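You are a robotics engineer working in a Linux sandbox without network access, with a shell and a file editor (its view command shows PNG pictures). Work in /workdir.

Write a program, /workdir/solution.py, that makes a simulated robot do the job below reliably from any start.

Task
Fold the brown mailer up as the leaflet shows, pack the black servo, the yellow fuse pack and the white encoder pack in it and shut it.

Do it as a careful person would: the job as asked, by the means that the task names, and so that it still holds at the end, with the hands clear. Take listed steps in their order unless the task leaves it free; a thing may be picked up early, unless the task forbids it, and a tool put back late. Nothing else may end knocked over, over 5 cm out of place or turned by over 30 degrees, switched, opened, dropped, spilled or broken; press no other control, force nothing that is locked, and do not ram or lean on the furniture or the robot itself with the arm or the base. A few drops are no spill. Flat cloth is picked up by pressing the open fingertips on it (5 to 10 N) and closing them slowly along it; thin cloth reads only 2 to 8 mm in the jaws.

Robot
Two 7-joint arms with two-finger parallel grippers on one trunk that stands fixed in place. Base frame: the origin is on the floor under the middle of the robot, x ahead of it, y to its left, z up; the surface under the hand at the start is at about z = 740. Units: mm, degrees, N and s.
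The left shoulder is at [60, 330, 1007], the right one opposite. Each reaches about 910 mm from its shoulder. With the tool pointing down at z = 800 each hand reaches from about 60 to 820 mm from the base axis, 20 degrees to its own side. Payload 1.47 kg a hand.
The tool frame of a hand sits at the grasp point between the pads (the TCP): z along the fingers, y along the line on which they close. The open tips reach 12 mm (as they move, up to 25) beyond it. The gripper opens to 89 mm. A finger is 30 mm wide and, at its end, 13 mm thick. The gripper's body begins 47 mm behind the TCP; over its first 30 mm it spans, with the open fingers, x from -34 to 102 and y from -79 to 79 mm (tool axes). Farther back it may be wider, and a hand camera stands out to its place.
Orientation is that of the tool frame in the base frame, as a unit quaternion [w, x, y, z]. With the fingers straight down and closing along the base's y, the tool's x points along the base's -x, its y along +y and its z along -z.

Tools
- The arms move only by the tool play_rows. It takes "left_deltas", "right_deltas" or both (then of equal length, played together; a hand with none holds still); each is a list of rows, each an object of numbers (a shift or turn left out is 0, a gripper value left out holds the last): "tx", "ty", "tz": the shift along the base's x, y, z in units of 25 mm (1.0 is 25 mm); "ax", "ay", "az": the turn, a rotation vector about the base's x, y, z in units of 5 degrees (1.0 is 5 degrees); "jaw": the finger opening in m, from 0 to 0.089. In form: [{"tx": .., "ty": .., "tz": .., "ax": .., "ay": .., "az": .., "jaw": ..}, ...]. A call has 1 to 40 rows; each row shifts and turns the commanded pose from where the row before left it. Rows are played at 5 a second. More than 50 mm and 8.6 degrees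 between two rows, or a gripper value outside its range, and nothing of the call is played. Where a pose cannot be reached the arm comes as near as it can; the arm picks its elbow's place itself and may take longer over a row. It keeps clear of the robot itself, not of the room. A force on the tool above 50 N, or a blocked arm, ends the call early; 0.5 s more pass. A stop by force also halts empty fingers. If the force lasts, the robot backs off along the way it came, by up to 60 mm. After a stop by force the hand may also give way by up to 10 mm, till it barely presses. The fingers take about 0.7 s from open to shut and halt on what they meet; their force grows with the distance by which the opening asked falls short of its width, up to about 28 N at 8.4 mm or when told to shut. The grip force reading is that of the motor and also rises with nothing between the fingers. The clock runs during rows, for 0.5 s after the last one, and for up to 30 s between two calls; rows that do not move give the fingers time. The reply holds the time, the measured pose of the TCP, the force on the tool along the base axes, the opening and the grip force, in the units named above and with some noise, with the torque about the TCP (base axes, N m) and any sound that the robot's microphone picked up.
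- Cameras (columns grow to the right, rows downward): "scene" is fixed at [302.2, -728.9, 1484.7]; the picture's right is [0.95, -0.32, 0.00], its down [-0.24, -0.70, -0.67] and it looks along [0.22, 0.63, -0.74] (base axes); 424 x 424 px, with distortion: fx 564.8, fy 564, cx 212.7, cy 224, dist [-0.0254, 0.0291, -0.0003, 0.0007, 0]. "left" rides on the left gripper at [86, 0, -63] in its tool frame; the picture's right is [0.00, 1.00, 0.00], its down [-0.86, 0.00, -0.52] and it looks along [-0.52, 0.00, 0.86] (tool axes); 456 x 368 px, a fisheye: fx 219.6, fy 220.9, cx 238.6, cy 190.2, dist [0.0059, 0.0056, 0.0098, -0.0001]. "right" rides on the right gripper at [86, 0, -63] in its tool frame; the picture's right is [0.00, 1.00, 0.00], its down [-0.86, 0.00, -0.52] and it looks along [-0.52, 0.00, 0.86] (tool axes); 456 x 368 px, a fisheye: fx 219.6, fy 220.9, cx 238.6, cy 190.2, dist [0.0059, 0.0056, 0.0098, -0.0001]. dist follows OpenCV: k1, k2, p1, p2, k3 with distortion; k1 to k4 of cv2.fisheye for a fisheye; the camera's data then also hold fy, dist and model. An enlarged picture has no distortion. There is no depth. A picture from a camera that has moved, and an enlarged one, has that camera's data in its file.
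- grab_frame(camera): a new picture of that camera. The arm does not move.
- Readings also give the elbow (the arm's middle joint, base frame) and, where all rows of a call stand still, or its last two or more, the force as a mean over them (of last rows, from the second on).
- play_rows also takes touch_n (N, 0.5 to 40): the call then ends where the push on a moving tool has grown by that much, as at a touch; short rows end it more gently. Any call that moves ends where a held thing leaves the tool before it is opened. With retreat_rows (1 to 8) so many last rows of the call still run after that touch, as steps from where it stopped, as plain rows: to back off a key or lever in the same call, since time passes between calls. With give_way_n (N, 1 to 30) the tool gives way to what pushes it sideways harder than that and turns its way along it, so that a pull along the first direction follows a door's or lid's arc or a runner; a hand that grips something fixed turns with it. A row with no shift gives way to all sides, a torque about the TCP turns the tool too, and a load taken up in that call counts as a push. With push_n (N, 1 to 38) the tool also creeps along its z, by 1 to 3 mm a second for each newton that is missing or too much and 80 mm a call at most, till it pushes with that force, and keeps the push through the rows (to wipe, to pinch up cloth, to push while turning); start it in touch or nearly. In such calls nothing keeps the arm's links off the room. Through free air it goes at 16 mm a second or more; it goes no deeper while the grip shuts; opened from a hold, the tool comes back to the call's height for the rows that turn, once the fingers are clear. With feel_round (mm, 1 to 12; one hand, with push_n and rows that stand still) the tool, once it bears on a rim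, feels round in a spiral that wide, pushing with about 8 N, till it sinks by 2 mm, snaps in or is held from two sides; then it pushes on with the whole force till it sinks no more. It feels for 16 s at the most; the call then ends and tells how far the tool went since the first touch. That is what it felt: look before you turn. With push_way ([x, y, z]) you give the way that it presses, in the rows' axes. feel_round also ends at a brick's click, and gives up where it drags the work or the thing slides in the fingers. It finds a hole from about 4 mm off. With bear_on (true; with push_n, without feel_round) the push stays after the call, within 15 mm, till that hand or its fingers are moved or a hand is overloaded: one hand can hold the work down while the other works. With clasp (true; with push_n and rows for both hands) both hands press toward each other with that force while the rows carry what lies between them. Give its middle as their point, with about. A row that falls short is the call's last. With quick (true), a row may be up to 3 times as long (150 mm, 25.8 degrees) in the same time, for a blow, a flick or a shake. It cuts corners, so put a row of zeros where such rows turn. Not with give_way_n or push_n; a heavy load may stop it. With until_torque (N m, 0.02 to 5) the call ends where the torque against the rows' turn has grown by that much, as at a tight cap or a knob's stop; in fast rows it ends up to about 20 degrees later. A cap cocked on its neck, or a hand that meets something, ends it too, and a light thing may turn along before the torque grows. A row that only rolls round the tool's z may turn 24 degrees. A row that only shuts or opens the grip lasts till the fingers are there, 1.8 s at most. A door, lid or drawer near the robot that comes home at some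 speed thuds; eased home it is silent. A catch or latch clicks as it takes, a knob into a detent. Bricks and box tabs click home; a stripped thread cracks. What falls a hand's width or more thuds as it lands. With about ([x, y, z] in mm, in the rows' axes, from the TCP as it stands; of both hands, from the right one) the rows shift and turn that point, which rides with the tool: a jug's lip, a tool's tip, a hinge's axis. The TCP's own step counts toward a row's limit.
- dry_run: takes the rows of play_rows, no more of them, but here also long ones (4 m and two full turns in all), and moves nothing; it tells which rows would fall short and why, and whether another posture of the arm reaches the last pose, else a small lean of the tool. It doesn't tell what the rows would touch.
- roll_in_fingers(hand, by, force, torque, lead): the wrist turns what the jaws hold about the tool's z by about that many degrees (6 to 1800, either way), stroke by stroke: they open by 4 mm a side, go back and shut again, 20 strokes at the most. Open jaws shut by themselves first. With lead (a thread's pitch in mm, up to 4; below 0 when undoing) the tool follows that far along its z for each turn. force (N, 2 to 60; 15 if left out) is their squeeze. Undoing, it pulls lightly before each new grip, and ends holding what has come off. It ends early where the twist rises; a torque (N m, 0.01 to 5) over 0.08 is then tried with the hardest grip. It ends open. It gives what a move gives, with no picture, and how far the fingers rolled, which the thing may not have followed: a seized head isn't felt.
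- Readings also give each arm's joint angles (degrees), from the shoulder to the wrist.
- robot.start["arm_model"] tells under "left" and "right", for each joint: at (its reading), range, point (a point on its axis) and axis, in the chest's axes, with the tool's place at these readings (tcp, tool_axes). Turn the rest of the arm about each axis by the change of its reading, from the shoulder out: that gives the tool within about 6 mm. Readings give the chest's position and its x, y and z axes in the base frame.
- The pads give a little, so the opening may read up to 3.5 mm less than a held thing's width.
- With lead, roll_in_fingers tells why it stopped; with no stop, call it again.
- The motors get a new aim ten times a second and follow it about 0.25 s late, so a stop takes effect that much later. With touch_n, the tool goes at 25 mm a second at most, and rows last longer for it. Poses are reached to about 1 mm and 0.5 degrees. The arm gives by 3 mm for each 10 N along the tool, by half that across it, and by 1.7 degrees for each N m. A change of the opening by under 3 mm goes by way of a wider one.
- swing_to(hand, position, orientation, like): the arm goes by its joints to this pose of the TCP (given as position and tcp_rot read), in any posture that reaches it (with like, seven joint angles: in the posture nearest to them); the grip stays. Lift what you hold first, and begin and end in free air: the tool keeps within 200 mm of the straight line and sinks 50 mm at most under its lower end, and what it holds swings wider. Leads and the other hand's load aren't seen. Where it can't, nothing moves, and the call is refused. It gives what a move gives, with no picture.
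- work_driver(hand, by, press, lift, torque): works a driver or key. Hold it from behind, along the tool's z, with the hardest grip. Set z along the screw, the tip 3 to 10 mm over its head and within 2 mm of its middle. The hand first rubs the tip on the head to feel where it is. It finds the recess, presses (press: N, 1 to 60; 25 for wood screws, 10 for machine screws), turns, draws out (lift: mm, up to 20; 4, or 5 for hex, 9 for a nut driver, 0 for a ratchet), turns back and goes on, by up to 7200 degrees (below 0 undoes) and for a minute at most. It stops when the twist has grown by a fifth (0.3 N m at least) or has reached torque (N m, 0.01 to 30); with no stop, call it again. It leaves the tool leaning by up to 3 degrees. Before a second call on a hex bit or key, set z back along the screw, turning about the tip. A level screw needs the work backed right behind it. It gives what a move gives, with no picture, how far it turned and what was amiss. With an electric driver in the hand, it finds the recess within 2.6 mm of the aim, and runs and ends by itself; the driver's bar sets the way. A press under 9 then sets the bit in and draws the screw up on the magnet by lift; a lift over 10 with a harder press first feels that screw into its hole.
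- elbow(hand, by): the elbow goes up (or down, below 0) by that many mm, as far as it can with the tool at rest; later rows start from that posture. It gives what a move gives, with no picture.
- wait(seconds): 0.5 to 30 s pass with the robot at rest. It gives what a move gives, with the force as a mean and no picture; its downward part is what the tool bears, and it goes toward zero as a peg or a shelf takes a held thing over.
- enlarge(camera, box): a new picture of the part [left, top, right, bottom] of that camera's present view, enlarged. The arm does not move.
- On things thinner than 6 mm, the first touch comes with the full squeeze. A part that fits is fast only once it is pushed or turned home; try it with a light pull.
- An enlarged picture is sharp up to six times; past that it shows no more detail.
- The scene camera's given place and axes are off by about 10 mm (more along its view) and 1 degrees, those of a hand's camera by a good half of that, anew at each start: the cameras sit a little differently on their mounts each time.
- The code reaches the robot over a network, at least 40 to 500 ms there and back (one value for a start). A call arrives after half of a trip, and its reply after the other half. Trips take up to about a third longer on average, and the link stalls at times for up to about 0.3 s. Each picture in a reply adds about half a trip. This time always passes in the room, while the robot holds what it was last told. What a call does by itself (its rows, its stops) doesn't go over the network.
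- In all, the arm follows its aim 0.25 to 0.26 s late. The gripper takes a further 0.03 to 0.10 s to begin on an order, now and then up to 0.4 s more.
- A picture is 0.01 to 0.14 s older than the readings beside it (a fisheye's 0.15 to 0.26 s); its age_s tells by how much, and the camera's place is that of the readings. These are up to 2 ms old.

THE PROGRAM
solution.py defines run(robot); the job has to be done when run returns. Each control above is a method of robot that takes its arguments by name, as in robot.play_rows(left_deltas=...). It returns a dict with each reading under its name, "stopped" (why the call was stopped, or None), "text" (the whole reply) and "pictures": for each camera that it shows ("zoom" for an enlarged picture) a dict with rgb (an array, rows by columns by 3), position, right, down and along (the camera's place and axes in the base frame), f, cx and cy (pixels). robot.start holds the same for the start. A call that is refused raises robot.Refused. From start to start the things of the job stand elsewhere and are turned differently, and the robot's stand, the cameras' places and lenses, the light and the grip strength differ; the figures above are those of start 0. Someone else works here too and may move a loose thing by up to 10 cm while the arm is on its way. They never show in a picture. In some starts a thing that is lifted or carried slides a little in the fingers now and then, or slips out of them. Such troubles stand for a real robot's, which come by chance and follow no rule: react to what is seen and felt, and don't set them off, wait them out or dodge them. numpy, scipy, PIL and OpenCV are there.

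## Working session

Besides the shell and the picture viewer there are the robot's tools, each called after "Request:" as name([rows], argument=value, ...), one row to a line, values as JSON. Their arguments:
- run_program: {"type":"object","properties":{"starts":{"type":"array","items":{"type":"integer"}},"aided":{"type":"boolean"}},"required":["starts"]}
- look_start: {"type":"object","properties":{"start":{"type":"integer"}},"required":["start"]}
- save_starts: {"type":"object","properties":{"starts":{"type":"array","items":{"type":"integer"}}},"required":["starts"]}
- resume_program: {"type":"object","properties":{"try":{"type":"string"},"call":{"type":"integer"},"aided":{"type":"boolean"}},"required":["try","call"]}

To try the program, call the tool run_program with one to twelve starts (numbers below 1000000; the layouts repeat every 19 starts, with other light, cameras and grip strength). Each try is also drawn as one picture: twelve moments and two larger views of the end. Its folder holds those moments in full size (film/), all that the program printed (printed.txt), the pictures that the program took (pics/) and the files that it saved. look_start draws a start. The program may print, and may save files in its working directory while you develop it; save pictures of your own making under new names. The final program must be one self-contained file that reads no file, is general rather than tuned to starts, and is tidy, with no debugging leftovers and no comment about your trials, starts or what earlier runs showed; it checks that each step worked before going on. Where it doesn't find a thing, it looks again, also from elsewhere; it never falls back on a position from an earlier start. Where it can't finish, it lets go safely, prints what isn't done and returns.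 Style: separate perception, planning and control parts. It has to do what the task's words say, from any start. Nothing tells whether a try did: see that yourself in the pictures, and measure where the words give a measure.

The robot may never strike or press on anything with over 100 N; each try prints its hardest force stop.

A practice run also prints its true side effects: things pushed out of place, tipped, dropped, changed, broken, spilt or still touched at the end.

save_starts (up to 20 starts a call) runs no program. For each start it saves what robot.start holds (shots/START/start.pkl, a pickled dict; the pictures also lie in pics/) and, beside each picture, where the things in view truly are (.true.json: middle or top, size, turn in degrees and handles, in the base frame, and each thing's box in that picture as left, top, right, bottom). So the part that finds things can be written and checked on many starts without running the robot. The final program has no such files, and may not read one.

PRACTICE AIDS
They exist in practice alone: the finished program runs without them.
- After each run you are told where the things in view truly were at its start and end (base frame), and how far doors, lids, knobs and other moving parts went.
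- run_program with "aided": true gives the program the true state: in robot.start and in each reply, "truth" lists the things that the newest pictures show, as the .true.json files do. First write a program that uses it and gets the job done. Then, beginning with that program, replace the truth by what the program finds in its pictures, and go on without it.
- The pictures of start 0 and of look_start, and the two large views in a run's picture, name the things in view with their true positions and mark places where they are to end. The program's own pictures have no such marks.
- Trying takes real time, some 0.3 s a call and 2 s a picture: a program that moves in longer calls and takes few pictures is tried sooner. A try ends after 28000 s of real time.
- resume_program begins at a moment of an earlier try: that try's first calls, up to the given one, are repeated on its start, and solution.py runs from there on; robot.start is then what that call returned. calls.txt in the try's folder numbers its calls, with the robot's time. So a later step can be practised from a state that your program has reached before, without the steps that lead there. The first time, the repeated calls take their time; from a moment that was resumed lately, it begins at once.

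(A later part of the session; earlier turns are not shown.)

Request:
run_program(starts=[1,2,3,5,7,8,11,15,16,18], aided=true)

```text
start 1: the program ran to its end; ended at 282 s after 246 calls; force stops 0; side effects: none; picture: runs/050_start1/film.png
truly, at the start (base frame, mm): brown mailer middle [542.0, -58.0, 741.0], turned -60.0 degrees; black servo middle [568.0, 365.0, 750.0], turned -113.0 degrees; brown mailer inside top [546.0, -56.0, 743.0], turned -60.0 degrees; yellow fuse pack middle [611.0, 239.0, 748.0], turned 115.0 degrees; white encoder pack middle [464.0, -270.0, 749.0], turned -50.0 degrees; brown mailer front wall middle [467.0, -102.0, 741.0], turned to 0.0 degrees (shut 90.0, open 0.0); brown mailer right front ear middle [522.0, -196.0, 741.0], turned to -0.0 degrees (shut 90.0, open 0.0); brown mailer left front ear middle [412.0, -6.0, 741.0], turned to -0.0 degrees (shut 90.0, open 0.0); brown mailer right outer wall middle [602.0, -162.0, 741.0], turned to -0.0 degrees (shut 90.0, open 0.0); brown mailer right wall top middle [620.0, -192.0, 741.0], turned to 0.0 degrees (shut 90.0, open 0.0); brown mailer left outer wall middle [483.0, 46.0, 741.0], turned to -0.0 degrees (shut 90.0, open 0.0); brown mailer left inner wall middle [448.0, 106.0, 741.0], turned to 0.0 degrees (shut 90.0, open 0.0); brown mailer right inner wall middle [637.0, -222.0, 741.0], turned to 0.0 degrees (shut 90.0, open 0.0); brown mailer left wall top middle [465.0, 76.0, 741.0], turned to 0.0 degrees (shut 90.0, open 0.0); brown mailer back wall middle [619.0, -14.0, 741.0], turned to -0.0 degrees (shut 90.0, open 0.0); brown mailer right back ear middle [673.0, -110.0, 741.0], turned to 0.0 degrees (shut 90.0, open 0.0)
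truly, at the end (base frame, mm): brown mailer middle [478.0, 41.0, 742.0], turned -83.0 degrees; black servo middle [568.0, 365.0, 750.0], turned -113.0 degrees; brown mailer inside top [482.0, 42.0, 743.0], turned -83.0 degrees; yellow fuse pack middle [611.0, 239.0, 748.0], turned 115.0 degrees; white encoder pack middle [464.0, -270.0, 749.0], turned -50.0 degrees; brown mailer left outer wall middle [463.0, 160.0, 742.0], turned to 0.0 degrees (shut 90.0, open 0.0); brown mailer left back ear middle [550.0, 161.0, 742.0], turned to 0.1 degrees (shut 90.0, open 0.0); brown mailer left wall top middle [459.0, 195.0, 742.0], turned to -0.0 degrees (shut 90.0, open 0.0); brown mailer back wall middle [566.0, 52.0, 742.0], turned to 0.0 degrees (shut 90.0, open 0.0); brown mailer left front ear middle [378.0, 139.0, 742.0], turned to 0.0 degrees (shut 90.0, open 0.0); brown mailer front wall middle [391.0, 30.0, 742.0], turned to 0.2 degrees (shut 90.0, open 0.0); brown mailer left inner wall middle [455.0, 229.0, 742.0], turned to 0.0 degrees (shut 90.0, open 0.0); brown mailer left lid wing middle [639.0, 163.0, 742.0], turned to 0.2 degrees (shut 90.0, open 0.0); brown mailer right outer wall middle [493.0, -78.0, 742.0], turned to 0.0 degrees (shut 90.0, open 0.0); brown mailer lid middle [651.0, 63.0, 742.0], turned to -0.0 degrees (shut 90.0, open 0.0); brown mailer right back ear middle [578.0, -57.0, 742.0], turned to 0.0 degrees (shut 90.0, open 0.0)
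truly, parts that move: brown mailer front wall turns from 90 (shut) to 0 (open) degrees: 0 at the start, 0 to 0.2 on the way, 0.2 at the end; brown mailer right front ear turns from 90 (shut) to 0 (open) degrees: -0 at the start, -0 to -0 on the way, 0 at the end; brown mailer left front ear turns from 90 (shut) to 0 (open) degrees: -0 at the start, -0 to 0.1 on the way, 0 at the end; brown mailer right outer wall turns from 90 (shut) to 0 (open) degrees: -0 at the start, -0 to 0.4 on the way, 0 at the end; brown mailer right wall top turns from 90 (shut) to 0 (open) degrees: 0 at the start, 0 to 0 on the way, -0 at the end; brown mailer left outer wall turns from 90 (shut) to 0 (open) degrees: -0 at the start, -0 to 0.1 on the way, 0 at the end; brown mailer left inner wall turns from 90 (shut) to 0 (open) degrees: 0 at the start, 0 to 0 on the way, 0 at the end; brown mailer right inner wall turns from 90 (shut) to 0 (open) degrees: 0 at the start, 0 to 0 on the way, -0 at the end
Setback while trying to crease the back wall: the blank doesn't follow the hand
Setback while trying to crease the back wall: the blank doesn't follow the hand
Setback while trying to crease the back wall: the blank doesn't follow the hand
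Stopped: couldn't crease the back wall. Not done: crease the back wall; raise the front wall; raise the back wall; fold the right ears in; fold the left ears in; roll the

start 2: the program ran to its end; ended at 42 s after 32 calls; force stops 0; side effects: none; picture: runs/050_start2/film.png
truly, at the start (base frame, mm): brown mailer middle [370.0, 71.0, 741.0], turned -95.0 degrees; black servo middle [630.0, 319.0, 750.0], turned 90.0 degrees; brown mailer inside top [374.0, 71.0, 743.0], turned -95.0 degrees; yellow fuse pack middle [548.0, 302.0, 748.0], turned 38.0 degrees; white encoder pack middle [505.0, -306.0, 749.0], turned -89.0 degrees; brown mailer right back ear middle [446.0, -46.0, 741.0], turned to 0.0 degrees (shut 90.0, open 0.0); brown mailer right inner wall middle [352.0, -117.0, 741.0], turned to 0.0 degrees (shut 90.0, open 0.0); brown mailer right wall top middle [355.0, -83.0, 741.0], turned to 0.0 degrees (shut 90.0, open 0.0); brown mailer right outer wall middle [358.0, -48.0, 741.0], turned to -0.0 degrees (shut 90.0, open 0.0); brown mailer right lid wing middle [534.0, -45.0, 741.0], turned to 0.0 degrees (shut 90.0, open 0.0); brown mailer left inner wall middle [387.0, 260.0, 741.0], turned to 0.0 degrees (shut 90.0, open 0.0); brown mailer left wall top middle [384.0, 226.0, 741.0], turned to 0.0 degrees (shut 90.0, open 0.0); brown mailer back wall middle [458.0, 63.0, 741.0], turned to -0.0 degrees (shut 90.0, open 0.0); brown mailer right front ear middle [273.0, -30.0, 741.0], turned to -0.0 degrees (shut 90.0, open 0.0); brown mailer lid middle [543.0, 55.0, 741.0], turned to -0.0 degrees (shut 90.0, open 0.0); brown mailer left back ear middle [466.0, 173.0, 741.0], turned to 0.0 degrees (shut 90.0, open 0.0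)
truly, at the end (base frame, mm): brown mailer middle [370.0, 71.0, 741.0], turned -95.0 degrees; black servo middle [630.0, 319.0, 750.0], turned 90.0 degrees; brown mailer inside top [374.0, 71.0, 743.0], turned -95.0 degrees; yellow fuse pack middle [548.0, 302.0, 748.0], turned 38.0 degrees; white encoder pack middle [505.0, -306.0, 749.0], turned -89.0 degrees; brown mailer left inner wall middle [387.0, 260.0, 741.0], turned to 0.0 degrees (shut 90.0, open 0.0); brown mailer left wall top middle [384.0, 226.0, 741.0], turned to 0.0 degrees (shut 90.0, open 0.0); brown mailer left outer wall middle [381.0, 191.0, 741.0], turned to -0.0 degrees (shut 90.0, open 0.0); brown mailer left back ear middle [466.0, 173.0, 741.0], turned to 0.0 degrees (shut 90.0, open 0.0); brown mailer left front ear middle [294.0, 189.0, 741.0], turned to -0.0 degrees (shut 90.0, open 0.0); brown mailer right inner wall middle [352.0, -117.0, 741.0], turned to 0.0 degrees (shut 90.0, open 0.0); brown mailer right wall top middle [355.0, -83.0, 741.0], turned to 0.0 degrees (shut 90.0, open 0.0); brown mailer left lid wing middle [553.0, 155.0, 741.0], turned to 0.0 degrees (shut 90.0, open 0.0); brown mailer right outer wall middle [358.0, -48.0, 741.0], turned to -0.0 degrees (shut 90.0, open 0.0); brown mailer right back ear middle [446.0, -46.0, 741.0], turned to 0.0 degrees (shut 90.0, open 0.0); brown mailer back wall middle [458.0, 63.0, 741.0], turned to -0.0 degrees (shut 90.0, open 0.0)
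truly, parts that move: brown mailer right back ear turns from 90 (shut) to 0 (open) degrees: 0 at the start, 0 to 0 on the way, 0 at the end; brown mailer right inner wall turns from 90 (shut) to 0 (open) degrees: 0 at the start, 0 to 0 on the way, 0 at the end; brown mailer right wall top turns from 90 (shut) to 0 (open) degrees: 0 at the start, 0 to 0 on the way, 0 at the end; brown mailer right outer wall turns from 90 (shut) to 0 (open) degrees: -0 at the start, -0 to -0 on the way, -0 at the end; brown mailer right lid wing turns from 90 (shut) to 0 (open) degrees: 0 at the start, 0 to 0 on the way, 0 at the end; brown mailer left inner wall turns from 90 (shut) to 0 (open) degrees: 0 at the start, 0 to 0 on the way, 0 at the end; brown mailer left wall top turns from 90 (shut) to 0 (open) degrees: 0 at the start, 0 to 0 on the way, 0 at the end; brown mailer back wall turns from 90 (shut) to 0 (open) degrees: -0 at the start, -0 to -0 on the way, -0 at the end
Setback while trying to find the mailer and the things: the right hand fell short
Setback while trying to find the mailer and the things: the right hand fell short
Setback while trying to find the mailer and the things: the right hand fell short
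Stopped: couldn't find the mailer and the things. Not done: find the mailer and the things; make room for the blank; crease the back wall; raise the front wall; raise the

start 3: the program ran to its end; ended at 332 s after 260 calls; force stops 0; side effects: none; picture: runs/050_start3/film.png
truly, at the start (base frame, mm): brown mailer middle [464.0, -23.0, 741.0], turned -121.0 degrees; black servo middle [431.0, 192.0, 750.0], turned 79.0 degrees; brown mailer inside top [467.0, -25.0, 743.0], turned -121.0 degrees; yellow fuse pack middle [533.0, 248.0, 748.0], turned -68.0 degrees; white encoder pack middle [472.0, -480.0, 749.0], turned 12.0 degrees; brown mailer left front ear middle [445.0, 116.0, 741.0], turned to -0.0 degrees (shut 90.0, open 0.0); brown mailer left outer wall middle [525.0, 80.0, 741.0], turned to -0.0 degrees (shut 90.0, open 0.0); brown mailer left wall top middle [543.0, 110.0, 741.0], turned to 0.0 degrees (shut 90.0, open 0.0); brown mailer left inner wall middle [560.0, 140.0, 741.0], turned to 0.0 degrees (shut 90.0, open 0.0); brown mailer front wall middle [388.0, 22.0, 741.0], turned to 0.0 degrees (shut 90.0, open 0.0); brown mailer right inner wall middle [367.0, -186.0, 741.0], turned to 0.0 degrees (shut 90.0, open 0.0); brown mailer right wall top middle [385.0, -156.0, 741.0], turned to 0.0 degrees (shut 90.0, open 0.0); brown mailer left back ear middle [594.0, 27.0, 741.0], turned to 0.0 degrees (shut 90.0, open 0.0); brown mailer right outer wall middle [402.0, -126.0, 741.0], turned to -0.0 degrees (shut 90.0, open 0.0); brown mailer right back ear middle [482.0, -162.0, 741.0], turned to 0.0 degrees (shut 90.0, open 0.0); brown mailer back wall middle [540.0, -68.0, 741.0], turned to -0.0 degrees (shut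 90.0, open 0.0)
truly, at the end (base frame, mm): brown mailer middle [373.0, -42.0, 741.0], turned -105.0 degrees; black servo middle [640.0, 260.0, 750.0], turned 20.0 degrees; brown mailer inside top [377.0, -43.0, 743.0], turned -105.0 degrees; yellow fuse pack middle [533.0, 248.0, 748.0], turned -68.0 degrees; white encoder pack middle [472.0, -480.0, 749.0], turned 12.0 degrees; brown mailer left outer wall middle [404.0, 74.0, 742.0], turned to 0.0 degrees (shut 90.0, open 0.0); brown mailer left front ear middle [317.0, 87.0, 742.0], turned to 0.0 degrees (shut 90.0, open 0.0); brown mailer left wall top middle [413.0, 108.0, 742.0], turned to -0.0 degrees (shut 90.0, open 0.0); brown mailer front wall middle [288.0, -19.0, 742.0], turned to 0.3 degrees (shut 90.0, open 0.0); brown mailer left back ear middle [485.0, 42.0, 742.0], turned to 0.4 degrees (shut 90.0, open 0.0); brown mailer back wall middle [458.0, -64.0, 741.0], turned to 0.0 degrees (shut 90.0, open 0.0); brown mailer left inner wall middle [422.0, 141.0, 742.0], turned to -0.0 degrees (shut 90.0, open 0.0); brown mailer right outer wall middle [342.0, -157.0, 742.0], turned to 0.0 degrees (shut 90.0, open 0.0); brown mailer right front ear middle [261.0, -125.0, 742.0], turned to 0.0 degrees (shut 90.0, open 0.0); brown mailer left lid wing middle [567.0, 10.0, 742.0], turned to 0.2 degrees (shut 90.0, open 0.0); brown mailer lid middle [541.0, -87.0, 742.0], turned to 0.0 degrees (shut 90.0, open 0.0)
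truly, parts that move: brown mailer left front ear turns from 90 (shut) to 0 (open) degrees: -0 at the start, -0 to -0 on the way, 0 at the end; brown mailer left outer wall turns from 90 (shut) to 0 (open) degrees: -0 at the start, -0 to 0.2 on the way, 0 at the end; brown mailer left wall top turns from 90 (shut) to 0 (open) degrees: 0 at the start, 0 to 0 on the way, -0 at the end; brown mailer left inner wall turns from 90 (shut) to 0 (open) degrees: 0 at the start, 0 to 0 on the way, -0 at the end; brown mailer front wall turns from 90 (shut) to 0 (open) degrees: 0 at the start, 0 to 0.3 on the way, 0.3 at the end; brown mailer right inner wall turns from 90 (shut) to 0 (open) degrees: 0 at the start, 0 to 0 on the way, 0 at the end; brown mailer right wall top turns from 90 (shut) to 0 (open) degrees: 0 at the start, 0 to 0 on the way, -0 at the end; brown mailer left back ear turns from 90 (shut) to 0 (open) degrees: 0 at the start, 0 to 0.4 on the way, 0.4 at the end
Setback while trying to crease the back wall: the blank doesn't follow the hand
Setback while trying to crease the back wall: the blank doesn't follow the hand
Setback while trying to crease the back wall: the blank doesn't follow the hand
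Stopped: couldn't crease the back wall. Not done: crease the back wall; raise the front wall; raise the back wall; fold the right ears in; fold the left ears in; roll the

start 5: the program ran to its end; ended at 607 s after 375 calls; force stops 0; side effects: none; picture: runs/050_start5/film.png
truly, at the start (base frame, mm): brown mailer middle [486.0, -107.0, 741.0], turned -77.0 degrees; black servo middle [406.0, 130.0, 750.0], turned -164.0 degrees; brown mailer inside top [490.0, -106.0, 743.0], turned -77.0 degrees; yellow fuse pack middle [581.0, 128.0, 748.0], turned 176.0 degrees; white encoder pack middle [612.0, -467.0, 749.0], turned 2.0 degrees; brown mailer right front ear middle [425.0, -233.0, 741.0], turned to -0.0 degrees (shut 90.0, open 0.0); brown mailer right outer wall middle [512.0, -224.0, 741.0], turned to -0.0 degrees (shut 90.0, open 0.0); brown mailer right wall top middle [520.0, -258.0, 741.0], turned to 0.0 degrees (shut 90.0, open 0.0); brown mailer right inner wall middle [527.0, -291.0, 741.0], turned to 0.0 degrees (shut 90.0, open 0.0); brown mailer front wall middle [400.0, -126.0, 741.0], turned to 0.0 degrees (shut 90.0, open 0.0); brown mailer left inner wall middle [444.0, 78.0, 741.0], turned to 0.0 degrees (shut 90.0, open 0.0); brown mailer right back ear middle [595.0, -195.0, 741.0], turned to 0.0 degrees (shut 90.0, open 0.0); brown mailer left wall top middle [452.0, 45.0, 741.0], turned to 0.0 degrees (shut 90.0, open 0.0); brown mailer left front ear middle [377.0, -18.0, 741.0], turned to -0.0 degrees (shut 90.0, open 0.0); brown mailer left outer wall middle [460.0, 11.0, 741.0], turned to -0.0 degrees (shut 90.0, open 0.0); brown mailer back wall middle [572.0, -87.0, 741.0], turned to -0.0 degrees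 (shut 90.0, open 0.0)
truly, at the end (base frame, mm): brown mailer middle [463.0, -17.0, 741.0], turned -90.0 degrees; brown mailer right wall top middle [463.0, -102.0, 805.0], turned to 83.3 degrees (shut 90.0, open 0.0); brown mailer left wall top middle [462.0, 68.0, 805.0], turned to 81.6 degrees (shut 90.0, open 0.0); brown mailer right front ear middle [428.0, -102.0, 774.0], turned to 89.5 degrees (shut 90.0, open 0.0); brown mailer left front ear middle [428.0, 68.0, 774.0], turned to 89.5 degrees (shut 90.0, open 0.0); brown mailer right lid wing middle [468.0, -92.0, 782.0], turned to 94.2 degrees (shut 90.0, open 0.0); brown mailer left lid wing middle [467.0, 59.0, 782.0], turned to 93.1 degrees (shut 90.0, open 0.0); brown mailer right outer wall middle [463.0, -106.0, 773.0], turned to 89.5 degrees (shut 90.0, open 0.0); brown mailer right inner wall middle [463.0, -99.0, 774.0], turned to 96.0 degrees (shut 90.0, open 0.0); brown mailer left outer wall middle [462.0, 71.0, 773.0], turned to 89.6 degrees (shut 90.0, open 0.0); brown mailer left inner wall middle [462.0, 64.0, 775.0], turned to 97.7 degrees (shut 90.0, open 0.0); brown mailer lid middle [468.0, -17.0, 806.0], turned to 92.4 degrees (shut 90.0, open 0.0); brown mailer tuck flap middle [411.0, -17.0, 779.0], turned to 85.7 degrees (shut 90.0, open 0.0); brown mailer front wall middle [403.0, -17.0, 773.0], turned to 83.9 degrees (shut 90.0, open 0.0); brown mailer back wall middle [521.0, -17.0, 773.0], turned to 86.2 degrees (shut 90.0, open 0.0)
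truly, parts that move: brown mailer right front ear turns from 90 (shut) to 0 (open) degrees: -0 at the start, -24.1 to 167.2 on the way, 89.5 at the end; brown mailer right outer wall turns from 90 (shut) to 0 (open) degrees: -0 at the start, -0 to 90.4 on the way, 89.5 at the end; brown mailer right wall top turns from 90 (shut) to 0 (open) degrees: 0 at the start, 0 to 97.6 on the way, 83.3 at the end; brown mailer right inner wall turns from 90 (shut) to 0 (open) degrees: 0 at the start, 0 to 108.8 on the way, 96 at the end; brown mailer front wall turns from 90 (shut) to 0 (open) degrees: 0 at the start, 0 to 145.2 on the way, 83.9 at the end; brown mailer left inner wall turns from 90 (shut) to 0 (open) degrees: 0 at the start, 0 to 109.4 on the way, 97.7 at the end; brown mailer right back ear turns from 90 (shut) to 0 (open) degrees: 0 at the start, 0 to 158.3 on the way, 89.5 at the end; brown mailer left wall top turns from 90 (shut) to 0 (open) degrees: 0 at the start, -0.3 to 98.2 on the way, 81.6 at the end
Setback while trying to crease the back wall: the right hand fell short
The mailer is folded, packed and shut.

start 7: the program ran to its end; ended at 346 s after 250 calls; force stops 0; side effects: none; picture: runs/050_start7/film.png
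truly, at the start (base frame, mm): brown mailer middle [554.0, -49.0, 741.0], turned -102.0 degrees; black servo middle [540.0, 223.0, 750.0], turned -98.0 degrees; brown mailer inside top [558.0, -50.0, 743.0], turned -102.0 degrees; yellow fuse pack middle [662.0, 222.0, 748.0], turned 168.0 degrees; white encoder pack middle [507.0, -340.0, 749.0], turned -96.0 degrees; brown mailer right inner wall middle [515.0, -234.0, 741.0], turned to 0.0 degrees (shut 90.0, open 0.0); brown mailer right wall top middle [522.0, -201.0, 741.0], turned to 0.0 degrees (shut 90.0, open 0.0); brown mailer right outer wall middle [529.0, -166.0, 741.0], turned to -0.0 degrees (shut 90.0, open 0.0); brown mailer right back ear middle [616.0, -174.0, 741.0], turned to 0.0 degrees (shut 90.0, open 0.0); brown mailer left front ear middle [492.0, 76.0, 741.0], turned to -0.0 degrees (shut 90.0, open 0.0); brown mailer left inner wall middle [593.0, 136.0, 741.0], turned to 0.0 degrees (shut 90.0, open 0.0); brown mailer right lid wing middle [705.0, -183.0, 741.0], turned to 0.0 degrees (shut 90.0, open 0.0); brown mailer left wall top middle [586.0, 103.0, 741.0], turned to 0.0 degrees (shut 90.0, open 0.0); brown mailer right front ear middle [447.0, -139.0, 741.0], turned to -0.0 degrees (shut 90.0, open 0.0); brown mailer left outer wall middle [579.0, 68.0, 741.0], turned to -0.0 degrees (shut 90.0, open 0.0); brown mailer back wall middle [640.0, -67.0, 741.0], turned to -0.0 degrees (shut 90.0, open 0.0)
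truly, at the end (base frame, mm): brown mailer middle [525.0, -21.0, 741.0], turned -97.0 degrees; black servo middle [578.0, 300.0, 750.0], turned -160.0 degrees; brown mailer inside top [529.0, -22.0, 743.0], turned -97.0 degrees; yellow fuse pack middle [662.0, 222.0, 748.0], turned 168.0 degrees; white encoder pack middle [507.0, -340.0, 749.0], turned -96.0 degrees; brown mailer left outer wall middle [539.0, 98.0, 742.0], turned to 0.1 degrees (shut 90.0, open 0.0); brown mailer left wall top middle [543.0, 132.0, 742.0], turned to -0.0 degrees (shut 90.0, open 0.0); brown mailer left front ear middle [452.0, 98.0, 742.0], turned to 0.0 degrees (shut 90.0, open 0.0); brown mailer front wall middle [438.0, -11.0, 742.0], turned to 0.1 degrees (shut 90.0, open 0.0); brown mailer left back ear middle [624.0, 78.0, 742.0], turned to 0.3 degrees (shut 90.0, open 0.0); brown mailer back wall middle [613.0, -32.0, 741.0], turned to -0.0 degrees (shut 90.0, open 0.0); brown mailer left inner wall middle [547.0, 166.0, 742.0], turned to -0.0 degrees (shut 90.0, open 0.0); brown mailer right outer wall middle [511.0, -141.0, 742.0], turned to 0.0 degrees (shut 90.0, open 0.0); brown mailer left lid wing middle [710.0, 58.0, 742.0], turned to 0.2 degrees (shut 90.0, open 0.0); brown mailer right front ear middle [426.0, -121.0, 742.0], turned to 0.0 degrees (shut 90.0, open 0.0); brown mailer lid middle [698.0, -42.0, 742.0], turned to 0.0 degrees (shut 90.0, open 0.0)
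truly, parts that move: brown mailer right inner wall turns from 90 (shut) to 0 (open) degrees: 0 at the start, 0 to 0 on the way, -0 at the end; brown mailer right wall top turns from 90 (shut) to 0 (open) degrees: 0 at the start, 0 to 0 on the way, 0 at the end; brown mailer right outer wall turns from 90 (shut) to 0 (open) degrees: -0 at the start, -0 to 0.1 on the way, 0 at the end; brown mailer right back ear turns from 90 (shut) to 0 (open) degrees: 0 at the start, 0 to 0 on the way, 0 at the end; brown mailer left front ear turns from 90 (shut) to 0 (open) degrees: -0 at the start, -0 to -0 on the way, 0 at the end; brown mailer left inner wall turns from 90 (shut) to 0 (open) degrees: 0 at the start, 0 to 0 on the way, -0 at the end; brown mailer right lid wing turns from 90 (shut) to 0 (open) degrees: 0 at the start, 0 to 0.1 on the way, 0.1 at the end; brown mailer left wall top turns from 90 (shut) to 0 (open) degrees: 0 at the start, 0 to 0 on the way, -0 at the end
Setback while trying to crease the back wall: the blank doesn't follow the hand
Setback while trying to crease the back wall: the blank doesn't follow the hand
Setback while trying to crease the back wall: the blank doesn't follow the hand
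Stopped: couldn't crease the back wall. Not done: crease the back wall; raise the front wall; raise the back wall; fold the right ears in; fold the left ears in; roll the

start 8: the program ran to its end; ended at 46 s after 32 calls; force stops 0; side effects: none; picture: runs/050_start8/film.png
truly, at the start (base frame, mm): brown mailer middle [518.0, -137.0, 741.0], turned -65.0 degrees; black servo middle [680.0, 66.0, 751.0], turned 44.0 degrees; brown mailer inside top [522.0, -135.0, 743.0], turned -65.0 degrees; yellow fuse pack middle [745.0, 184.0, 748.0], turned 179.0 degrees; white encoder pack middle [541.0, -477.0, 749.0], turned 97.0 degrees; brown mailer front wall middle [439.0, -174.0, 741.0], turned to -0.0 degrees (shut 90.0, open 0.0); brown mailer right front ear middle [486.0, -273.0, 741.0], turned to -0.0 degrees (shut 90.0, open 0.0); brown mailer left front ear middle [393.0, -74.0, 741.0], turned to -0.0 degrees (shut 90.0, open 0.0); brown mailer right outer wall middle [569.0, -245.0, 741.0], turned to -0.0 degrees (shut 90.0, open 0.0); brown mailer right wall top middle [584.0, -277.0, 741.0], turned to 0.0 degrees (shut 90.0, open 0.0); brown mailer right inner wall middle [598.0, -308.0, 741.0], turned to 0.0 degrees (shut 90.0, open 0.0); brown mailer left outer wall middle [468.0, -28.0, 741.0], turned to -0.0 degrees (shut 90.0, open 0.0); brown mailer back wall middle [598.0, -99.0, 741.0], turned to -0.0 degrees (shut 90.0, open 0.0); brown mailer right back ear middle [643.0, -200.0, 741.0], turned to 0.0 degrees (shut 90.0, open 0.0); brown mailer left wall top middle [453.0, 4.0, 741.0], turned to 0.0 degrees (shut 90.0, open 0.0); brown mailer left inner wall middle [438.0, 35.0, 741.0], turned to 0.0 degrees (shut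 90.0, open 0.0)
truly, at the end (base frame, mm): brown mailer middle [518.0, -137.0, 741.0], turned -65.0 degrees; black servo middle [680.0, 66.0, 751.0], turned 44.0 degrees; brown mailer inside top [522.0, -135.0, 743.0], turned -65.0 degrees; yellow fuse pack middle [745.0, 184.0, 748.0], turned 179.0 degrees; white encoder pack middle [541.0, -477.0, 749.0], turned 97.0 degrees; brown mailer right front ear middle [486.0, -273.0, 741.0], turned to -0.0 degrees (shut 90.0, open 0.0); brown mailer right wall top middle [584.0, -277.0, 741.0], turned to 0.0 degrees (shut 90.0, open 0.0); brown mailer right inner wall middle [598.0, -308.0, 741.0], turned to 0.0 degrees (shut 90.0, open 0.0); brown mailer right outer wall middle [569.0, -245.0, 741.0], turned to -0.0 degrees (shut 90.0, open 0.0); brown mailer front wall middle [439.0, -174.0, 741.0], turned to -0.0 degrees (shut 90.0, open 0.0); brown mailer right back ear middle [643.0, -200.0, 741.0], turned to 0.0 degrees (shut 90.0, open 0.0); brown mailer left inner wall middle [438.0, 35.0, 741.0], turned to 0.0 degrees (shut 90.0, open 0.0); brown mailer back wall middle [598.0, -99.0, 741.0], turned to -0.0 degrees (shut 90.0, open 0.0); brown mailer left wall top middle [453.0, 4.0, 741.0], turned to 0.0 degrees (shut 90.0, open 0.0); brown mailer left front ear middle [393.0, -74.0, 741.0], turned to -0.0 degrees (shut 90.0, open 0.0); brown mailer left back ear middle [550.0, 0.0, 741.0], turned to 0.0 degrees (shut 90.0, open 0.0)
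truly, parts that move: brown mailer front wall turns from 90 (shut) to 0 (open) degrees: -0 at the start, -0 to -0 on the way, -0 at the end; brown mailer right front ear turns from 90 (shut) to 0 (open) degrees: -0 at the start, -0 to -0 on the way, -0 at the end; brown mailer left front ear turns from 90 (shut) to 0 (open) degrees: -0 at the start, -0 to -0 on the way, -0 at the end; brown mailer right outer wall turns from 90 (shut) to 0 (open) degrees: -0 at the start, -0 to -0 on the way, -0 at the end; brown mailer right wall top turns from 90 (shut) to 0 (open) degrees: 0 at the start, 0 to 0 on the way, 0 at the end; brown mailer right inner wall turns from 90 (shut) to 0 (open) degrees: 0 at the start, 0 to 0 on the way, 0 at the end; brown mailer left outer wall turns from 90 (shut) to 0 (open) degrees: -0 at the start, -0 to -0 on the way, -0 at the end; brown mailer back wall turns from 90 (shut) to 0 (open) degrees: -0 at the start, -0 to -0 on the way, -0 at the end
Setback while trying to find the mailer and the things: the right hand fell short
Setback while trying to find the mailer and the things: the right hand fell short
Setback while trying to find the mailer and the things: the right hand fell short
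Stopped: couldn't find the mailer and the things. Not done: find the mailer and the things; make room for the blank; crease the back wall; raise the front wall; raise the

start 11: the program ran to its end; ended at 576 s after 347 calls; force stops 0; side effects: none; picture: runs/050_start11/film.png
truly, at the start (base frame, mm): brown mailer middle [412.0, -31.0, 741.0], turned -97.0 degrees; black servo middle [370.0, 215.0, 750.0], turned 97.0 degrees; brown mailer inside top [416.0, -32.0, 743.0], turned -97.0 degrees; yellow fuse pack middle [469.0, 246.0, 748.0], turned 25.0 degrees; white encoder pack middle [479.0, -317.0, 749.0], turned 18.0 degrees; brown mailer left inner wall middle [436.0, 156.0, 741.0], turned to 0.0 degrees (shut 90.0, open 0.0); brown mailer left wall top middle [432.0, 122.0, 741.0], turned to 0.0 degrees (shut 90.0, open 0.0); brown mailer left back ear middle [512.0, 67.0, 741.0], turned to 0.0 degrees (shut 90.0, open 0.0); brown mailer left outer wall middle [427.0, 88.0, 741.0], turned to -0.0 degrees (shut 90.0, open 0.0); brown mailer left lid wing middle [598.0, 46.0, 741.0], turned to 0.0 degrees (shut 90.0, open 0.0); brown mailer left front ear middle [340.0, 89.0, 741.0], turned to -0.0 degrees (shut 90.0, open 0.0); brown mailer right back ear middle [484.0, -151.0, 741.0], turned to 0.0 degrees (shut 90.0, open 0.0); brown mailer right outer wall middle [396.0, -150.0, 741.0], turned to -0.0 degrees (shut 90.0, open 0.0); brown mailer right wall top middle [392.0, -185.0, 741.0], turned to 0.0 degrees (shut 90.0, open 0.0); brown mailer right inner wall middle [388.0, -219.0, 741.0], turned to 0.0 degrees (shut 90.0, open 0.0); brown mailer back wall middle [499.0, -43.0, 741.0], turned to -0.0 degrees (shut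 90.0, open 0.0)
truly, at the end (base frame, mm): brown mailer middle [465.0, 0.0, 741.0], turned -89.0 degrees; brown mailer right wall top middle [465.0, -85.0, 805.0], turned to 86.6 degrees (shut 90.0, open 0.0); brown mailer left wall top middle [464.0, 85.0, 805.0], turned to 85.1 degrees (shut 90.0, open 0.0); brown mailer right front ear middle [431.0, -85.0, 774.0], turned to 89.5 degrees (shut 90.0, open 0.0); brown mailer left front ear middle [429.0, 85.0, 774.0], turned to 89.5 degrees (shut 90.0, open 0.0); brown mailer right lid wing middle [468.0, -77.0, 783.0], turned to 88.9 degrees (shut 90.0, open 0.0); brown mailer left lid wing middle [467.0, 76.0, 783.0], turned to 93.8 degrees (shut 90.0, open 0.0); brown mailer right outer wall middle [465.0, -89.0, 773.0], turned to 89.5 degrees (shut 90.0, open 0.0); brown mailer right inner wall middle [465.0, -81.0, 774.0], turned to 92.7 degrees (shut 90.0, open 0.0); brown mailer left outer wall middle [464.0, 89.0, 773.0], turned to 89.5 degrees (shut 90.0, open 0.0); brown mailer left inner wall middle [464.0, 81.0, 774.0], turned to 94.2 degrees (shut 90.0, open 0.0); brown mailer lid middle [468.0, 0.0, 806.0], turned to 90.4 degrees (shut 90.0, open 0.0); brown mailer tuck flap middle [412.0, -1.0, 780.0], turned to 87.9 degrees (shut 90.0, open 0.0); brown mailer front wall middle [405.0, -1.0, 773.0], turned to 83.8 degrees (shut 90.0, open 0.0); brown mailer back wall middle [522.0, 1.0, 773.0], turned to 87.8 degrees (shut 90.0, open 0.0); mailer leaflet middle [803.0, -53.0, 873.0], turned -92.0 degrees
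truly, parts that move: brown mailer left inner wall turns from 90 (shut) to 0 (open) degrees: 0 at the start, -0.1 to 108.6 on the way, 94.2 at the end; brown mailer left wall top turns from 90 (shut) to 0 (open) degrees: 0 at the start, -0.2 to 98.5 on the way, 85.1 at the end; brown mailer left back ear turns from 90 (shut) to 0 (open) degrees: 0 at the start, -1.1 to 164.2 on the way, 89.5 at the end; brown mailer left outer wall turns from 90 (shut) to 0 (open) degrees: -0 at the start, -0 to 90.5 on the way, 89.5 at the end; brown mailer left lid wing turns from 90 (shut) to 0 (open) degrees: 0 at the start, 0 to 166 on the way, 93.8 at the end; brown mailer left front ear turns from 90 (shut) to 0 (open) degrees: -0 at the start, -26.2 to 163.3 on the way, 89.5 at the end; brown mailer right back ear turns from 90 (shut) to 0 (open) degrees: 0 at the start, -0.3 to 163.5 on the way, 89.5 at the end; brown mailer right outer wall turns from 90 (shut) to 0 (open) degrees: -0 at the start, -0 to 90.4 on the way, 89.5 at the end
The mailer is folded, packed and shut.

start 15: the program ran to its end; ended at 34 s after 22 calls; force stops 0; side effects: none; picture: runs/050_start15/film.png
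truly, at the start (base frame, mm): brown mailer middle [501.0, -184.0, 741.0], turned -61.0 degrees; black servo middle [593.0, 147.0, 750.0], turned -179.0 degrees; brown mailer inside top [504.0, -182.0, 743.0], turned -61.0 degrees; yellow fuse pack middle [769.0, 83.0, 748.0], turned 81.0 degrees; white encoder pack middle [490.0, -406.0, 749.0], turned -22.0 degrees; brown mailer front wall middle [424.0, -226.0, 741.0], turned to 0.0 degrees (shut 90.0, open 0.0); brown mailer right front ear middle [478.0, -322.0, 741.0], turned to -0.0 degrees (shut 90.0, open 0.0); brown mailer right outer wall middle [559.0, -289.0, 741.0], turned to -0.0 degrees (shut 90.0, open 0.0); brown mailer left inner wall middle [409.0, -18.0, 741.0], turned to 0.0 degrees (shut 90.0, open 0.0); brown mailer right wall top middle [576.0, -319.0, 741.0], turned to 0.0 degrees (shut 90.0, open 0.0); brown mailer left front ear middle [372.0, -130.0, 741.0], turned to -0.0 degrees (shut 90.0, open 0.0); brown mailer left wall top middle [426.0, -48.0, 741.0], turned to 0.0 degrees (shut 90.0, open 0.0); brown mailer right inner wall middle [593.0, -349.0, 741.0], turned to 0.0 degrees (shut 90.0, open 0.0); brown mailer left back ear middle [523.0, -45.0, 741.0], turned to 0.0 degrees (shut 90.0, open 0.0); brown mailer back wall middle [578.0, -141.0, 741.0], turned to -0.0 degrees (shut 90.0, open 0.0); brown mailer left outer wall middle [442.0, -79.0, 741.0], turned to -0.0 degrees (shut 90.0, open 0.0)
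truly, at the end (base frame, mm): brown mailer middle [501.0, -184.0, 741.0], turned -61.0 degrees; black servo middle [593.0, 147.0, 750.0], turned -179.0 degrees; brown mailer inside top [504.0, -182.0, 743.0], turned -61.0 degrees; yellow fuse pack middle [769.0, 83.0, 748.0], turned 81.0 degrees; white encoder pack middle [490.0, -406.0, 749.0], turned -22.0 degrees; brown mailer right inner wall middle [593.0, -349.0, 741.0], turned to 0.0 degrees (shut 90.0, open 0.0); brown mailer right wall top middle [576.0, -319.0, 741.0], turned to 0.0 degrees (shut 90.0, open 0.0); brown mailer right outer wall middle [559.0, -289.0, 741.0], turned to -0.0 degrees (shut 90.0, open 0.0); brown mailer right front ear middle [478.0, -322.0, 741.0], turned to -0.0 degrees (shut 90.0, open 0.0); brown mailer right back ear middle [630.0, -238.0, 741.0], turned to 0.0 degrees (shut 90.0, open 0.0); brown mailer right lid wing middle [702.0, -186.0, 741.0], turned to 0.0 degrees (shut 90.0, open 0.0); brown mailer front wall middle [424.0, -226.0, 741.0], turned to 0.0 degrees (shut 90.0, open 0.0); brown mailer back wall middle [578.0, -141.0, 741.0], turned to -0.0 degrees (shut 90.0, open 0.0); brown mailer left lid wing middle [605.0, -11.0, 741.0], turned to 0.0 degrees (shut 90.0, open 0.0); brown mailer left inner wall middle [409.0, -18.0, 741.0], turned to 0.0 degrees (shut 90.0, open 0.0); brown mailer lid middle [653.0, -99.0, 741.0], turned to -0.0 degrees (shut 90.0, open 0.0)
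truly, parts that move: brown mailer front wall turns from 90 (shut) to 0 (open) degrees: 0 at the start, 0 to 0 on the way, 0 at the end; brown mailer right front ear turns from 90 (shut) to 0 (open) degrees: -0 at the start, -0 to -0 on the way, -0 at the end; brown mailer right outer wall turns from 90 (shut) to 0 (open) degrees: -0 at the start, -0 to -0 on the way, -0 at the end; brown mailer left inner wall turns from 90 (shut) to 0 (open) degrees: 0 at the start, 0 to 0 on the way, 0 at the end; brown mailer right wall top turns from 90 (shut) to 0 (open) degrees: 0 at the start, 0 to 0 on the way, 0 at the end; brown mailer left front ear turns from 90 (shut) to 0 (open) degrees: -0 at the start, -0 to -0 on the way, -0 at the end; brown mailer left wall top turns from 90 (shut) to 0 (open) degrees: 0 at the start, 0 to 0 on the way, 0 at the end; brown mailer right inner wall turns from 90 (shut) to 0 (open) degrees: 0 at the start, 0 to 0 on the way, 0 at the end
Setback while trying to make room for the blank: the left hand fell short
The right hand isn't clear: the right hand fell short
Setback while trying to make room for the blank: the right hand fell short
The right hand isn't clear: the right hand fell short
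Setback while trying to make room for the blank: the right hand fell short
The right hand isn't clear: the right hand fell short
The right hand isn't clear: the right hand fell short
Stopped: couldn't make room for the blank. Not done: make room for the blank; crease the back wall; raise the front wall; raise the back wall; fold the right ears in; fol

start 16: the program ran to its end; ended at 325 s after 200 calls; force stops 0; side effects: none; picture: runs/050_start16/film.png
truly, at the start (base frame, mm): brown mailer middle [470.0, -2.0, 741.0], turned -73.0 degrees; black servo middle [423.0, 255.0, 750.0], turned -151.0 degrees; brown mailer inside top [474.0, -1.0, 743.0], turned -73.0 degrees; yellow fuse pack middle [505.0, 242.0, 748.0], turned 174.0 degrees; white encoder pack middle [513.0, -372.0, 749.0], turned 179.0 degrees; brown mailer left inner wall middle [413.0, 179.0, 741.0], turned to 0.0 degrees (shut 90.0, open 0.0); brown mailer left wall top middle [424.0, 146.0, 741.0], turned to 0.0 degrees (shut 90.0, open 0.0); brown mailer right front ear middle [420.0, -133.0, 741.0], turned to -0.0 degrees (shut 90.0, open 0.0); brown mailer left outer wall middle [434.0, 113.0, 741.0], turned to -0.0 degrees (shut 90.0, open 0.0); brown mailer right wall top middle [516.0, -150.0, 741.0], turned to 0.0 degrees (shut 90.0, open 0.0); brown mailer right inner wall middle [527.0, -182.0, 741.0], turned to 0.0 degrees (shut 90.0, open 0.0); brown mailer right outer wall middle [506.0, -116.0, 741.0], turned to -0.0 degrees (shut 90.0, open 0.0); brown mailer left back ear middle [520.0, 129.0, 741.0], turned to 0.0 degrees (shut 90.0, open 0.0); brown mailer left front ear middle [354.0, 77.0, 741.0], turned to -0.0 degrees (shut 90.0, open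 0.0); brown mailer front wall middle [386.0, -28.0, 741.0], turned to 0.0 degrees (shut 90.0, open 0.0); brown mailer right back ear middle [586.0, -81.0, 741.0], turned to 0.0 degrees (shut 90.0, open 0.0)
truly, at the end (base frame, mm): brown mailer middle [484.0, 4.0, 741.0], turned -85.0 degrees; black servo middle [580.0, 320.0, 750.0], turned -160.0 degrees; brown mailer inside top [488.0, 4.0, 743.0], turned -85.0 degrees; yellow fuse pack middle [460.0, 300.0, 748.0], turned -70.0 degrees; white encoder pack middle [513.0, -372.0, 749.0], turned 179.0 degrees; brown mailer left front ear middle [410.0, 106.0, 771.0], turned to -11.2 degrees (shut 90.0, open 0.0); brown mailer left lid wing middle [585.0, 114.0, 846.0], turned to 0.1 degrees (shut 90.0, open 0.0); brown mailer left wall top middle [469.0, 158.0, 742.0], turned to -0.2 degrees (shut 90.0, open 0.0); brown mailer left outer wall middle [472.0, 123.0, 742.0], turned to 0.1 degrees (shut 90.0, open 0.0); brown mailer left inner wall middle [466.0, 192.0, 742.0], turned to 0.2 degrees (shut 90.0, open 0.0); brown mailer right front ear middle [447.0, -107.0, 773.0], turned to 29.5 degrees (shut 90.0, open 0.0); brown mailer left back ear middle [544.0, 120.0, 768.0], turned to -0.9 degrees (shut 90.0, open 0.0); brown mailer front wall middle [425.0, -2.0, 773.0], turned to 85.2 degrees (shut 90.0, open 0.0); brown mailer right inner wall middle [502.0, -185.0, 742.0], turned to 0.8 degrees (shut 90.0, open 0.0); brown mailer lid middle [594.0, 14.0, 846.0], turned to 0.2 degrees (shut 90.0, open 0.0); brown mailer tuck flap middle [632.0, 18.0, 919.0], turned to 0.1 degrees (shut 90.0, open 0.0)
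truly, parts that move: brown mailer left inner wall turns from 90 (shut) to 0 (open) degrees: 0 at the start, -0.4 to 1.7 on the way, 0.2 at the end; brown mailer left wall top turns from 90 (shut) to 0 (open) degrees: 0 at the start, -0.3 to 2.1 on the way, -0.2 at the end; brown mailer right front ear turns from 90 (shut) to 0 (open) degrees: -0 at the start, -26.3 to 63.2 on the way, 29.5 at the end; brown mailer left outer wall turns from 90 (shut) to 0 (open) degrees: -0 at the start, -0.1 to 4.7 on the way, 0.1 at the end; brown mailer right wall top turns from 90 (shut) to 0 (open) degrees: 0 at the start, 0 to 1 on the way, 0.8 at the end; brown mailer right inner wall turns from 90 (shut) to 0 (open) degrees: 0 at the start, -0.1 to 0.9 on the way, 0.8 at the end; brown mailer right outer wall turns from 90 (shut) to 0 (open) degrees: -0 at the start, -0 to 1.2 on the way, 0 at the end; brown mailer left back ear turns from 90 (shut) to 0 (open) degrees: 0 at the start, -6.2 to 0.4 on the way, -0.9 at the end
Setback while trying to fold the right ears in: the right hand fell short
Setback while trying to fold the right ears in: the right hand fell short
Setback while trying to fold the right ears in: the right hand fell short
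Stopped: couldn't fold the right ears in. Not done: fold the right ears in; fold the left ears in; roll the left side in; roll the right side in; pack the black servo; pa

start 18: the program ran to its end; ended at 406 s after 262 calls; force stops 1, the hardest at 50 N; side effects: none; picture: runs/050_start18/film.png
truly, at the start (base frame, mm): brown mailer middle [527.0, -149.0, 741.0], turned -127.0 degrees; black servo middle [447.0, 171.0, 750.0], turned 180.0 degrees; brown mailer inside top [530.0, -151.0, 743.0], turned -127.0 degrees; yellow fuse pack middle [659.0, 92.0, 748.0], turned 120.0 degrees; white encoder pack middle [472.0, -446.0, 749.0], turned 170.0 degrees; brown mailer right back ear middle [530.0, -289.0, 741.0], turned to 0.0 degrees (shut 90.0, open 0.0); brown mailer right inner wall middle [413.0, -300.0, 741.0], turned to 0.0 degrees (shut 90.0, open 0.0); brown mailer right wall top middle [434.0, -273.0, 741.0], turned to 0.0 degrees (shut 90.0, open 0.0); brown mailer right outer wall middle [455.0, -245.0, 741.0], turned to -0.0 degrees (shut 90.0, open 0.0); brown mailer right lid wing middle [606.0, -334.0, 741.0], turned to 0.0 degrees (shut 90.0, open 0.0); brown mailer right front ear middle [392.0, -185.0, 741.0], turned to -0.0 degrees (shut 90.0, open 0.0); brown mailer back wall middle [597.0, -202.0, 741.0], turned to -0.0 degrees (shut 90.0, open 0.0); brown mailer lid middle [666.0, -254.0, 741.0], turned to -0.0 degrees (shut 90.0, open 0.0); brown mailer front wall middle [457.0, -96.0, 741.0], turned to 0.0 degrees (shut 90.0, open 0.0); brown mailer left front ear middle [524.0, -9.0, 741.0], turned to -0.0 degrees (shut 90.0, open 0.0); brown mailer tuck flap middle [732.0, -304.0, 741.0], turned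 to -0.0 degrees (shut 90.0, open 0.0)
truly, at the end (base frame, mm): brown mailer middle [425.0, -24.0, 741.0], turned -105.0 degrees; black servo middle [561.0, 281.0, 750.0], turned -160.0 degrees; brown mailer inside top [429.0, -25.0, 743.0], turned -105.0 degrees; yellow fuse pack middle [641.0, 199.0, 748.0], turned -70.0 degrees; white encoder pack middle [472.0, -446.0, 749.0], turned 170.0 degrees; brown mailer left outer wall middle [456.0, 92.0, 742.0], turned to 0.2 degrees (shut 90.0, open 0.0); brown mailer left front ear middle [370.0, 105.0, 742.0], turned to 0.2 degrees (shut 90.0, open 0.0); brown mailer front wall middle [341.0, -1.0, 742.0], turned to 0.3 degrees (shut 90.0, open 0.0); brown mailer left wall top middle [465.0, 126.0, 742.0], turned to 0.0 degrees (shut 90.0, open 0.0); brown mailer left back ear middle [537.0, 61.0, 742.0], turned to 0.0 degrees (shut 90.0, open 0.0); brown mailer back wall middle [511.0, -46.0, 741.0], turned to 0.0 degrees (shut 90.0, open 0.0); brown mailer left inner wall middle [474.0, 159.0, 742.0], turned to 0.0 degrees (shut 90.0, open 0.0); brown mailer right outer wall middle [395.0, -140.0, 742.0], turned to 0.0 degrees (shut 90.0, open 0.0); brown mailer right front ear middle [314.0, -108.0, 742.0], turned to 0.0 degrees (shut 90.0, open 0.0); brown mailer left lid wing middle [620.0, 29.0, 742.0], turned to 0.3 degrees (shut 90.0, open 0.0); brown mailer right back ear middle [481.0, -152.0, 742.0], turned to 0.3 degrees (shut 90.0, open 0.0)
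truly, parts that move: brown mailer right back ear turns from 90 (shut) to 0 (open) degrees: 0 at the start, 0 to 0.3 on the way, 0.3 at the end; brown mailer right inner wall turns from 90 (shut) to 0 (open) degrees: 0 at the start, 0 to 0 on the way, 0 at the end; brown mailer right wall top turns from 90 (shut) to 0 (open) degrees: 0 at the start, 0 to 0 on the way, -0 at the end; brown mailer right outer wall turns from 90 (shut) to 0 (open) degrees: -0 at the start, -0 to 0.1 on the way, 0 at the end; brown mailer right lid wing turns from 90 (shut) to 0 (open) degrees: 0 at the start, 0 to 0.2 on the way, 0.2 at the end; brown mailer right front ear turns from 90 (shut) to 0 (open) degrees: -0 at the start, -0 to -0 on the way, 0 at the end; brown mailer back wall turns from 90 (shut) to 0 (open) degrees: -0 at the start, -0 to -0 on the way, 0 at the end; brown mailer lid turns from 90 (shut) to 0 (open) degrees: -0 at the start, -0 to -0 on the way, 0 at the end
Setback while trying to make room for the blank: the black servo isn't in the fingers
Setback while trying to crease the back wall: the blank doesn't follow the hand
Setback while trying to crease the back wall: the blank doesn't follow the hand
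Setback while trying to crease the back wall: stopped in row 2 (left hand): the force on the tool passed its limit at 50 N (the readings are from after the stop); the com
Stopped: couldn't crease the back wall. Not done: crease the back wall; raise the front wall; raise the back wall; fold the right ears in; fold the left ears in; roll the
```

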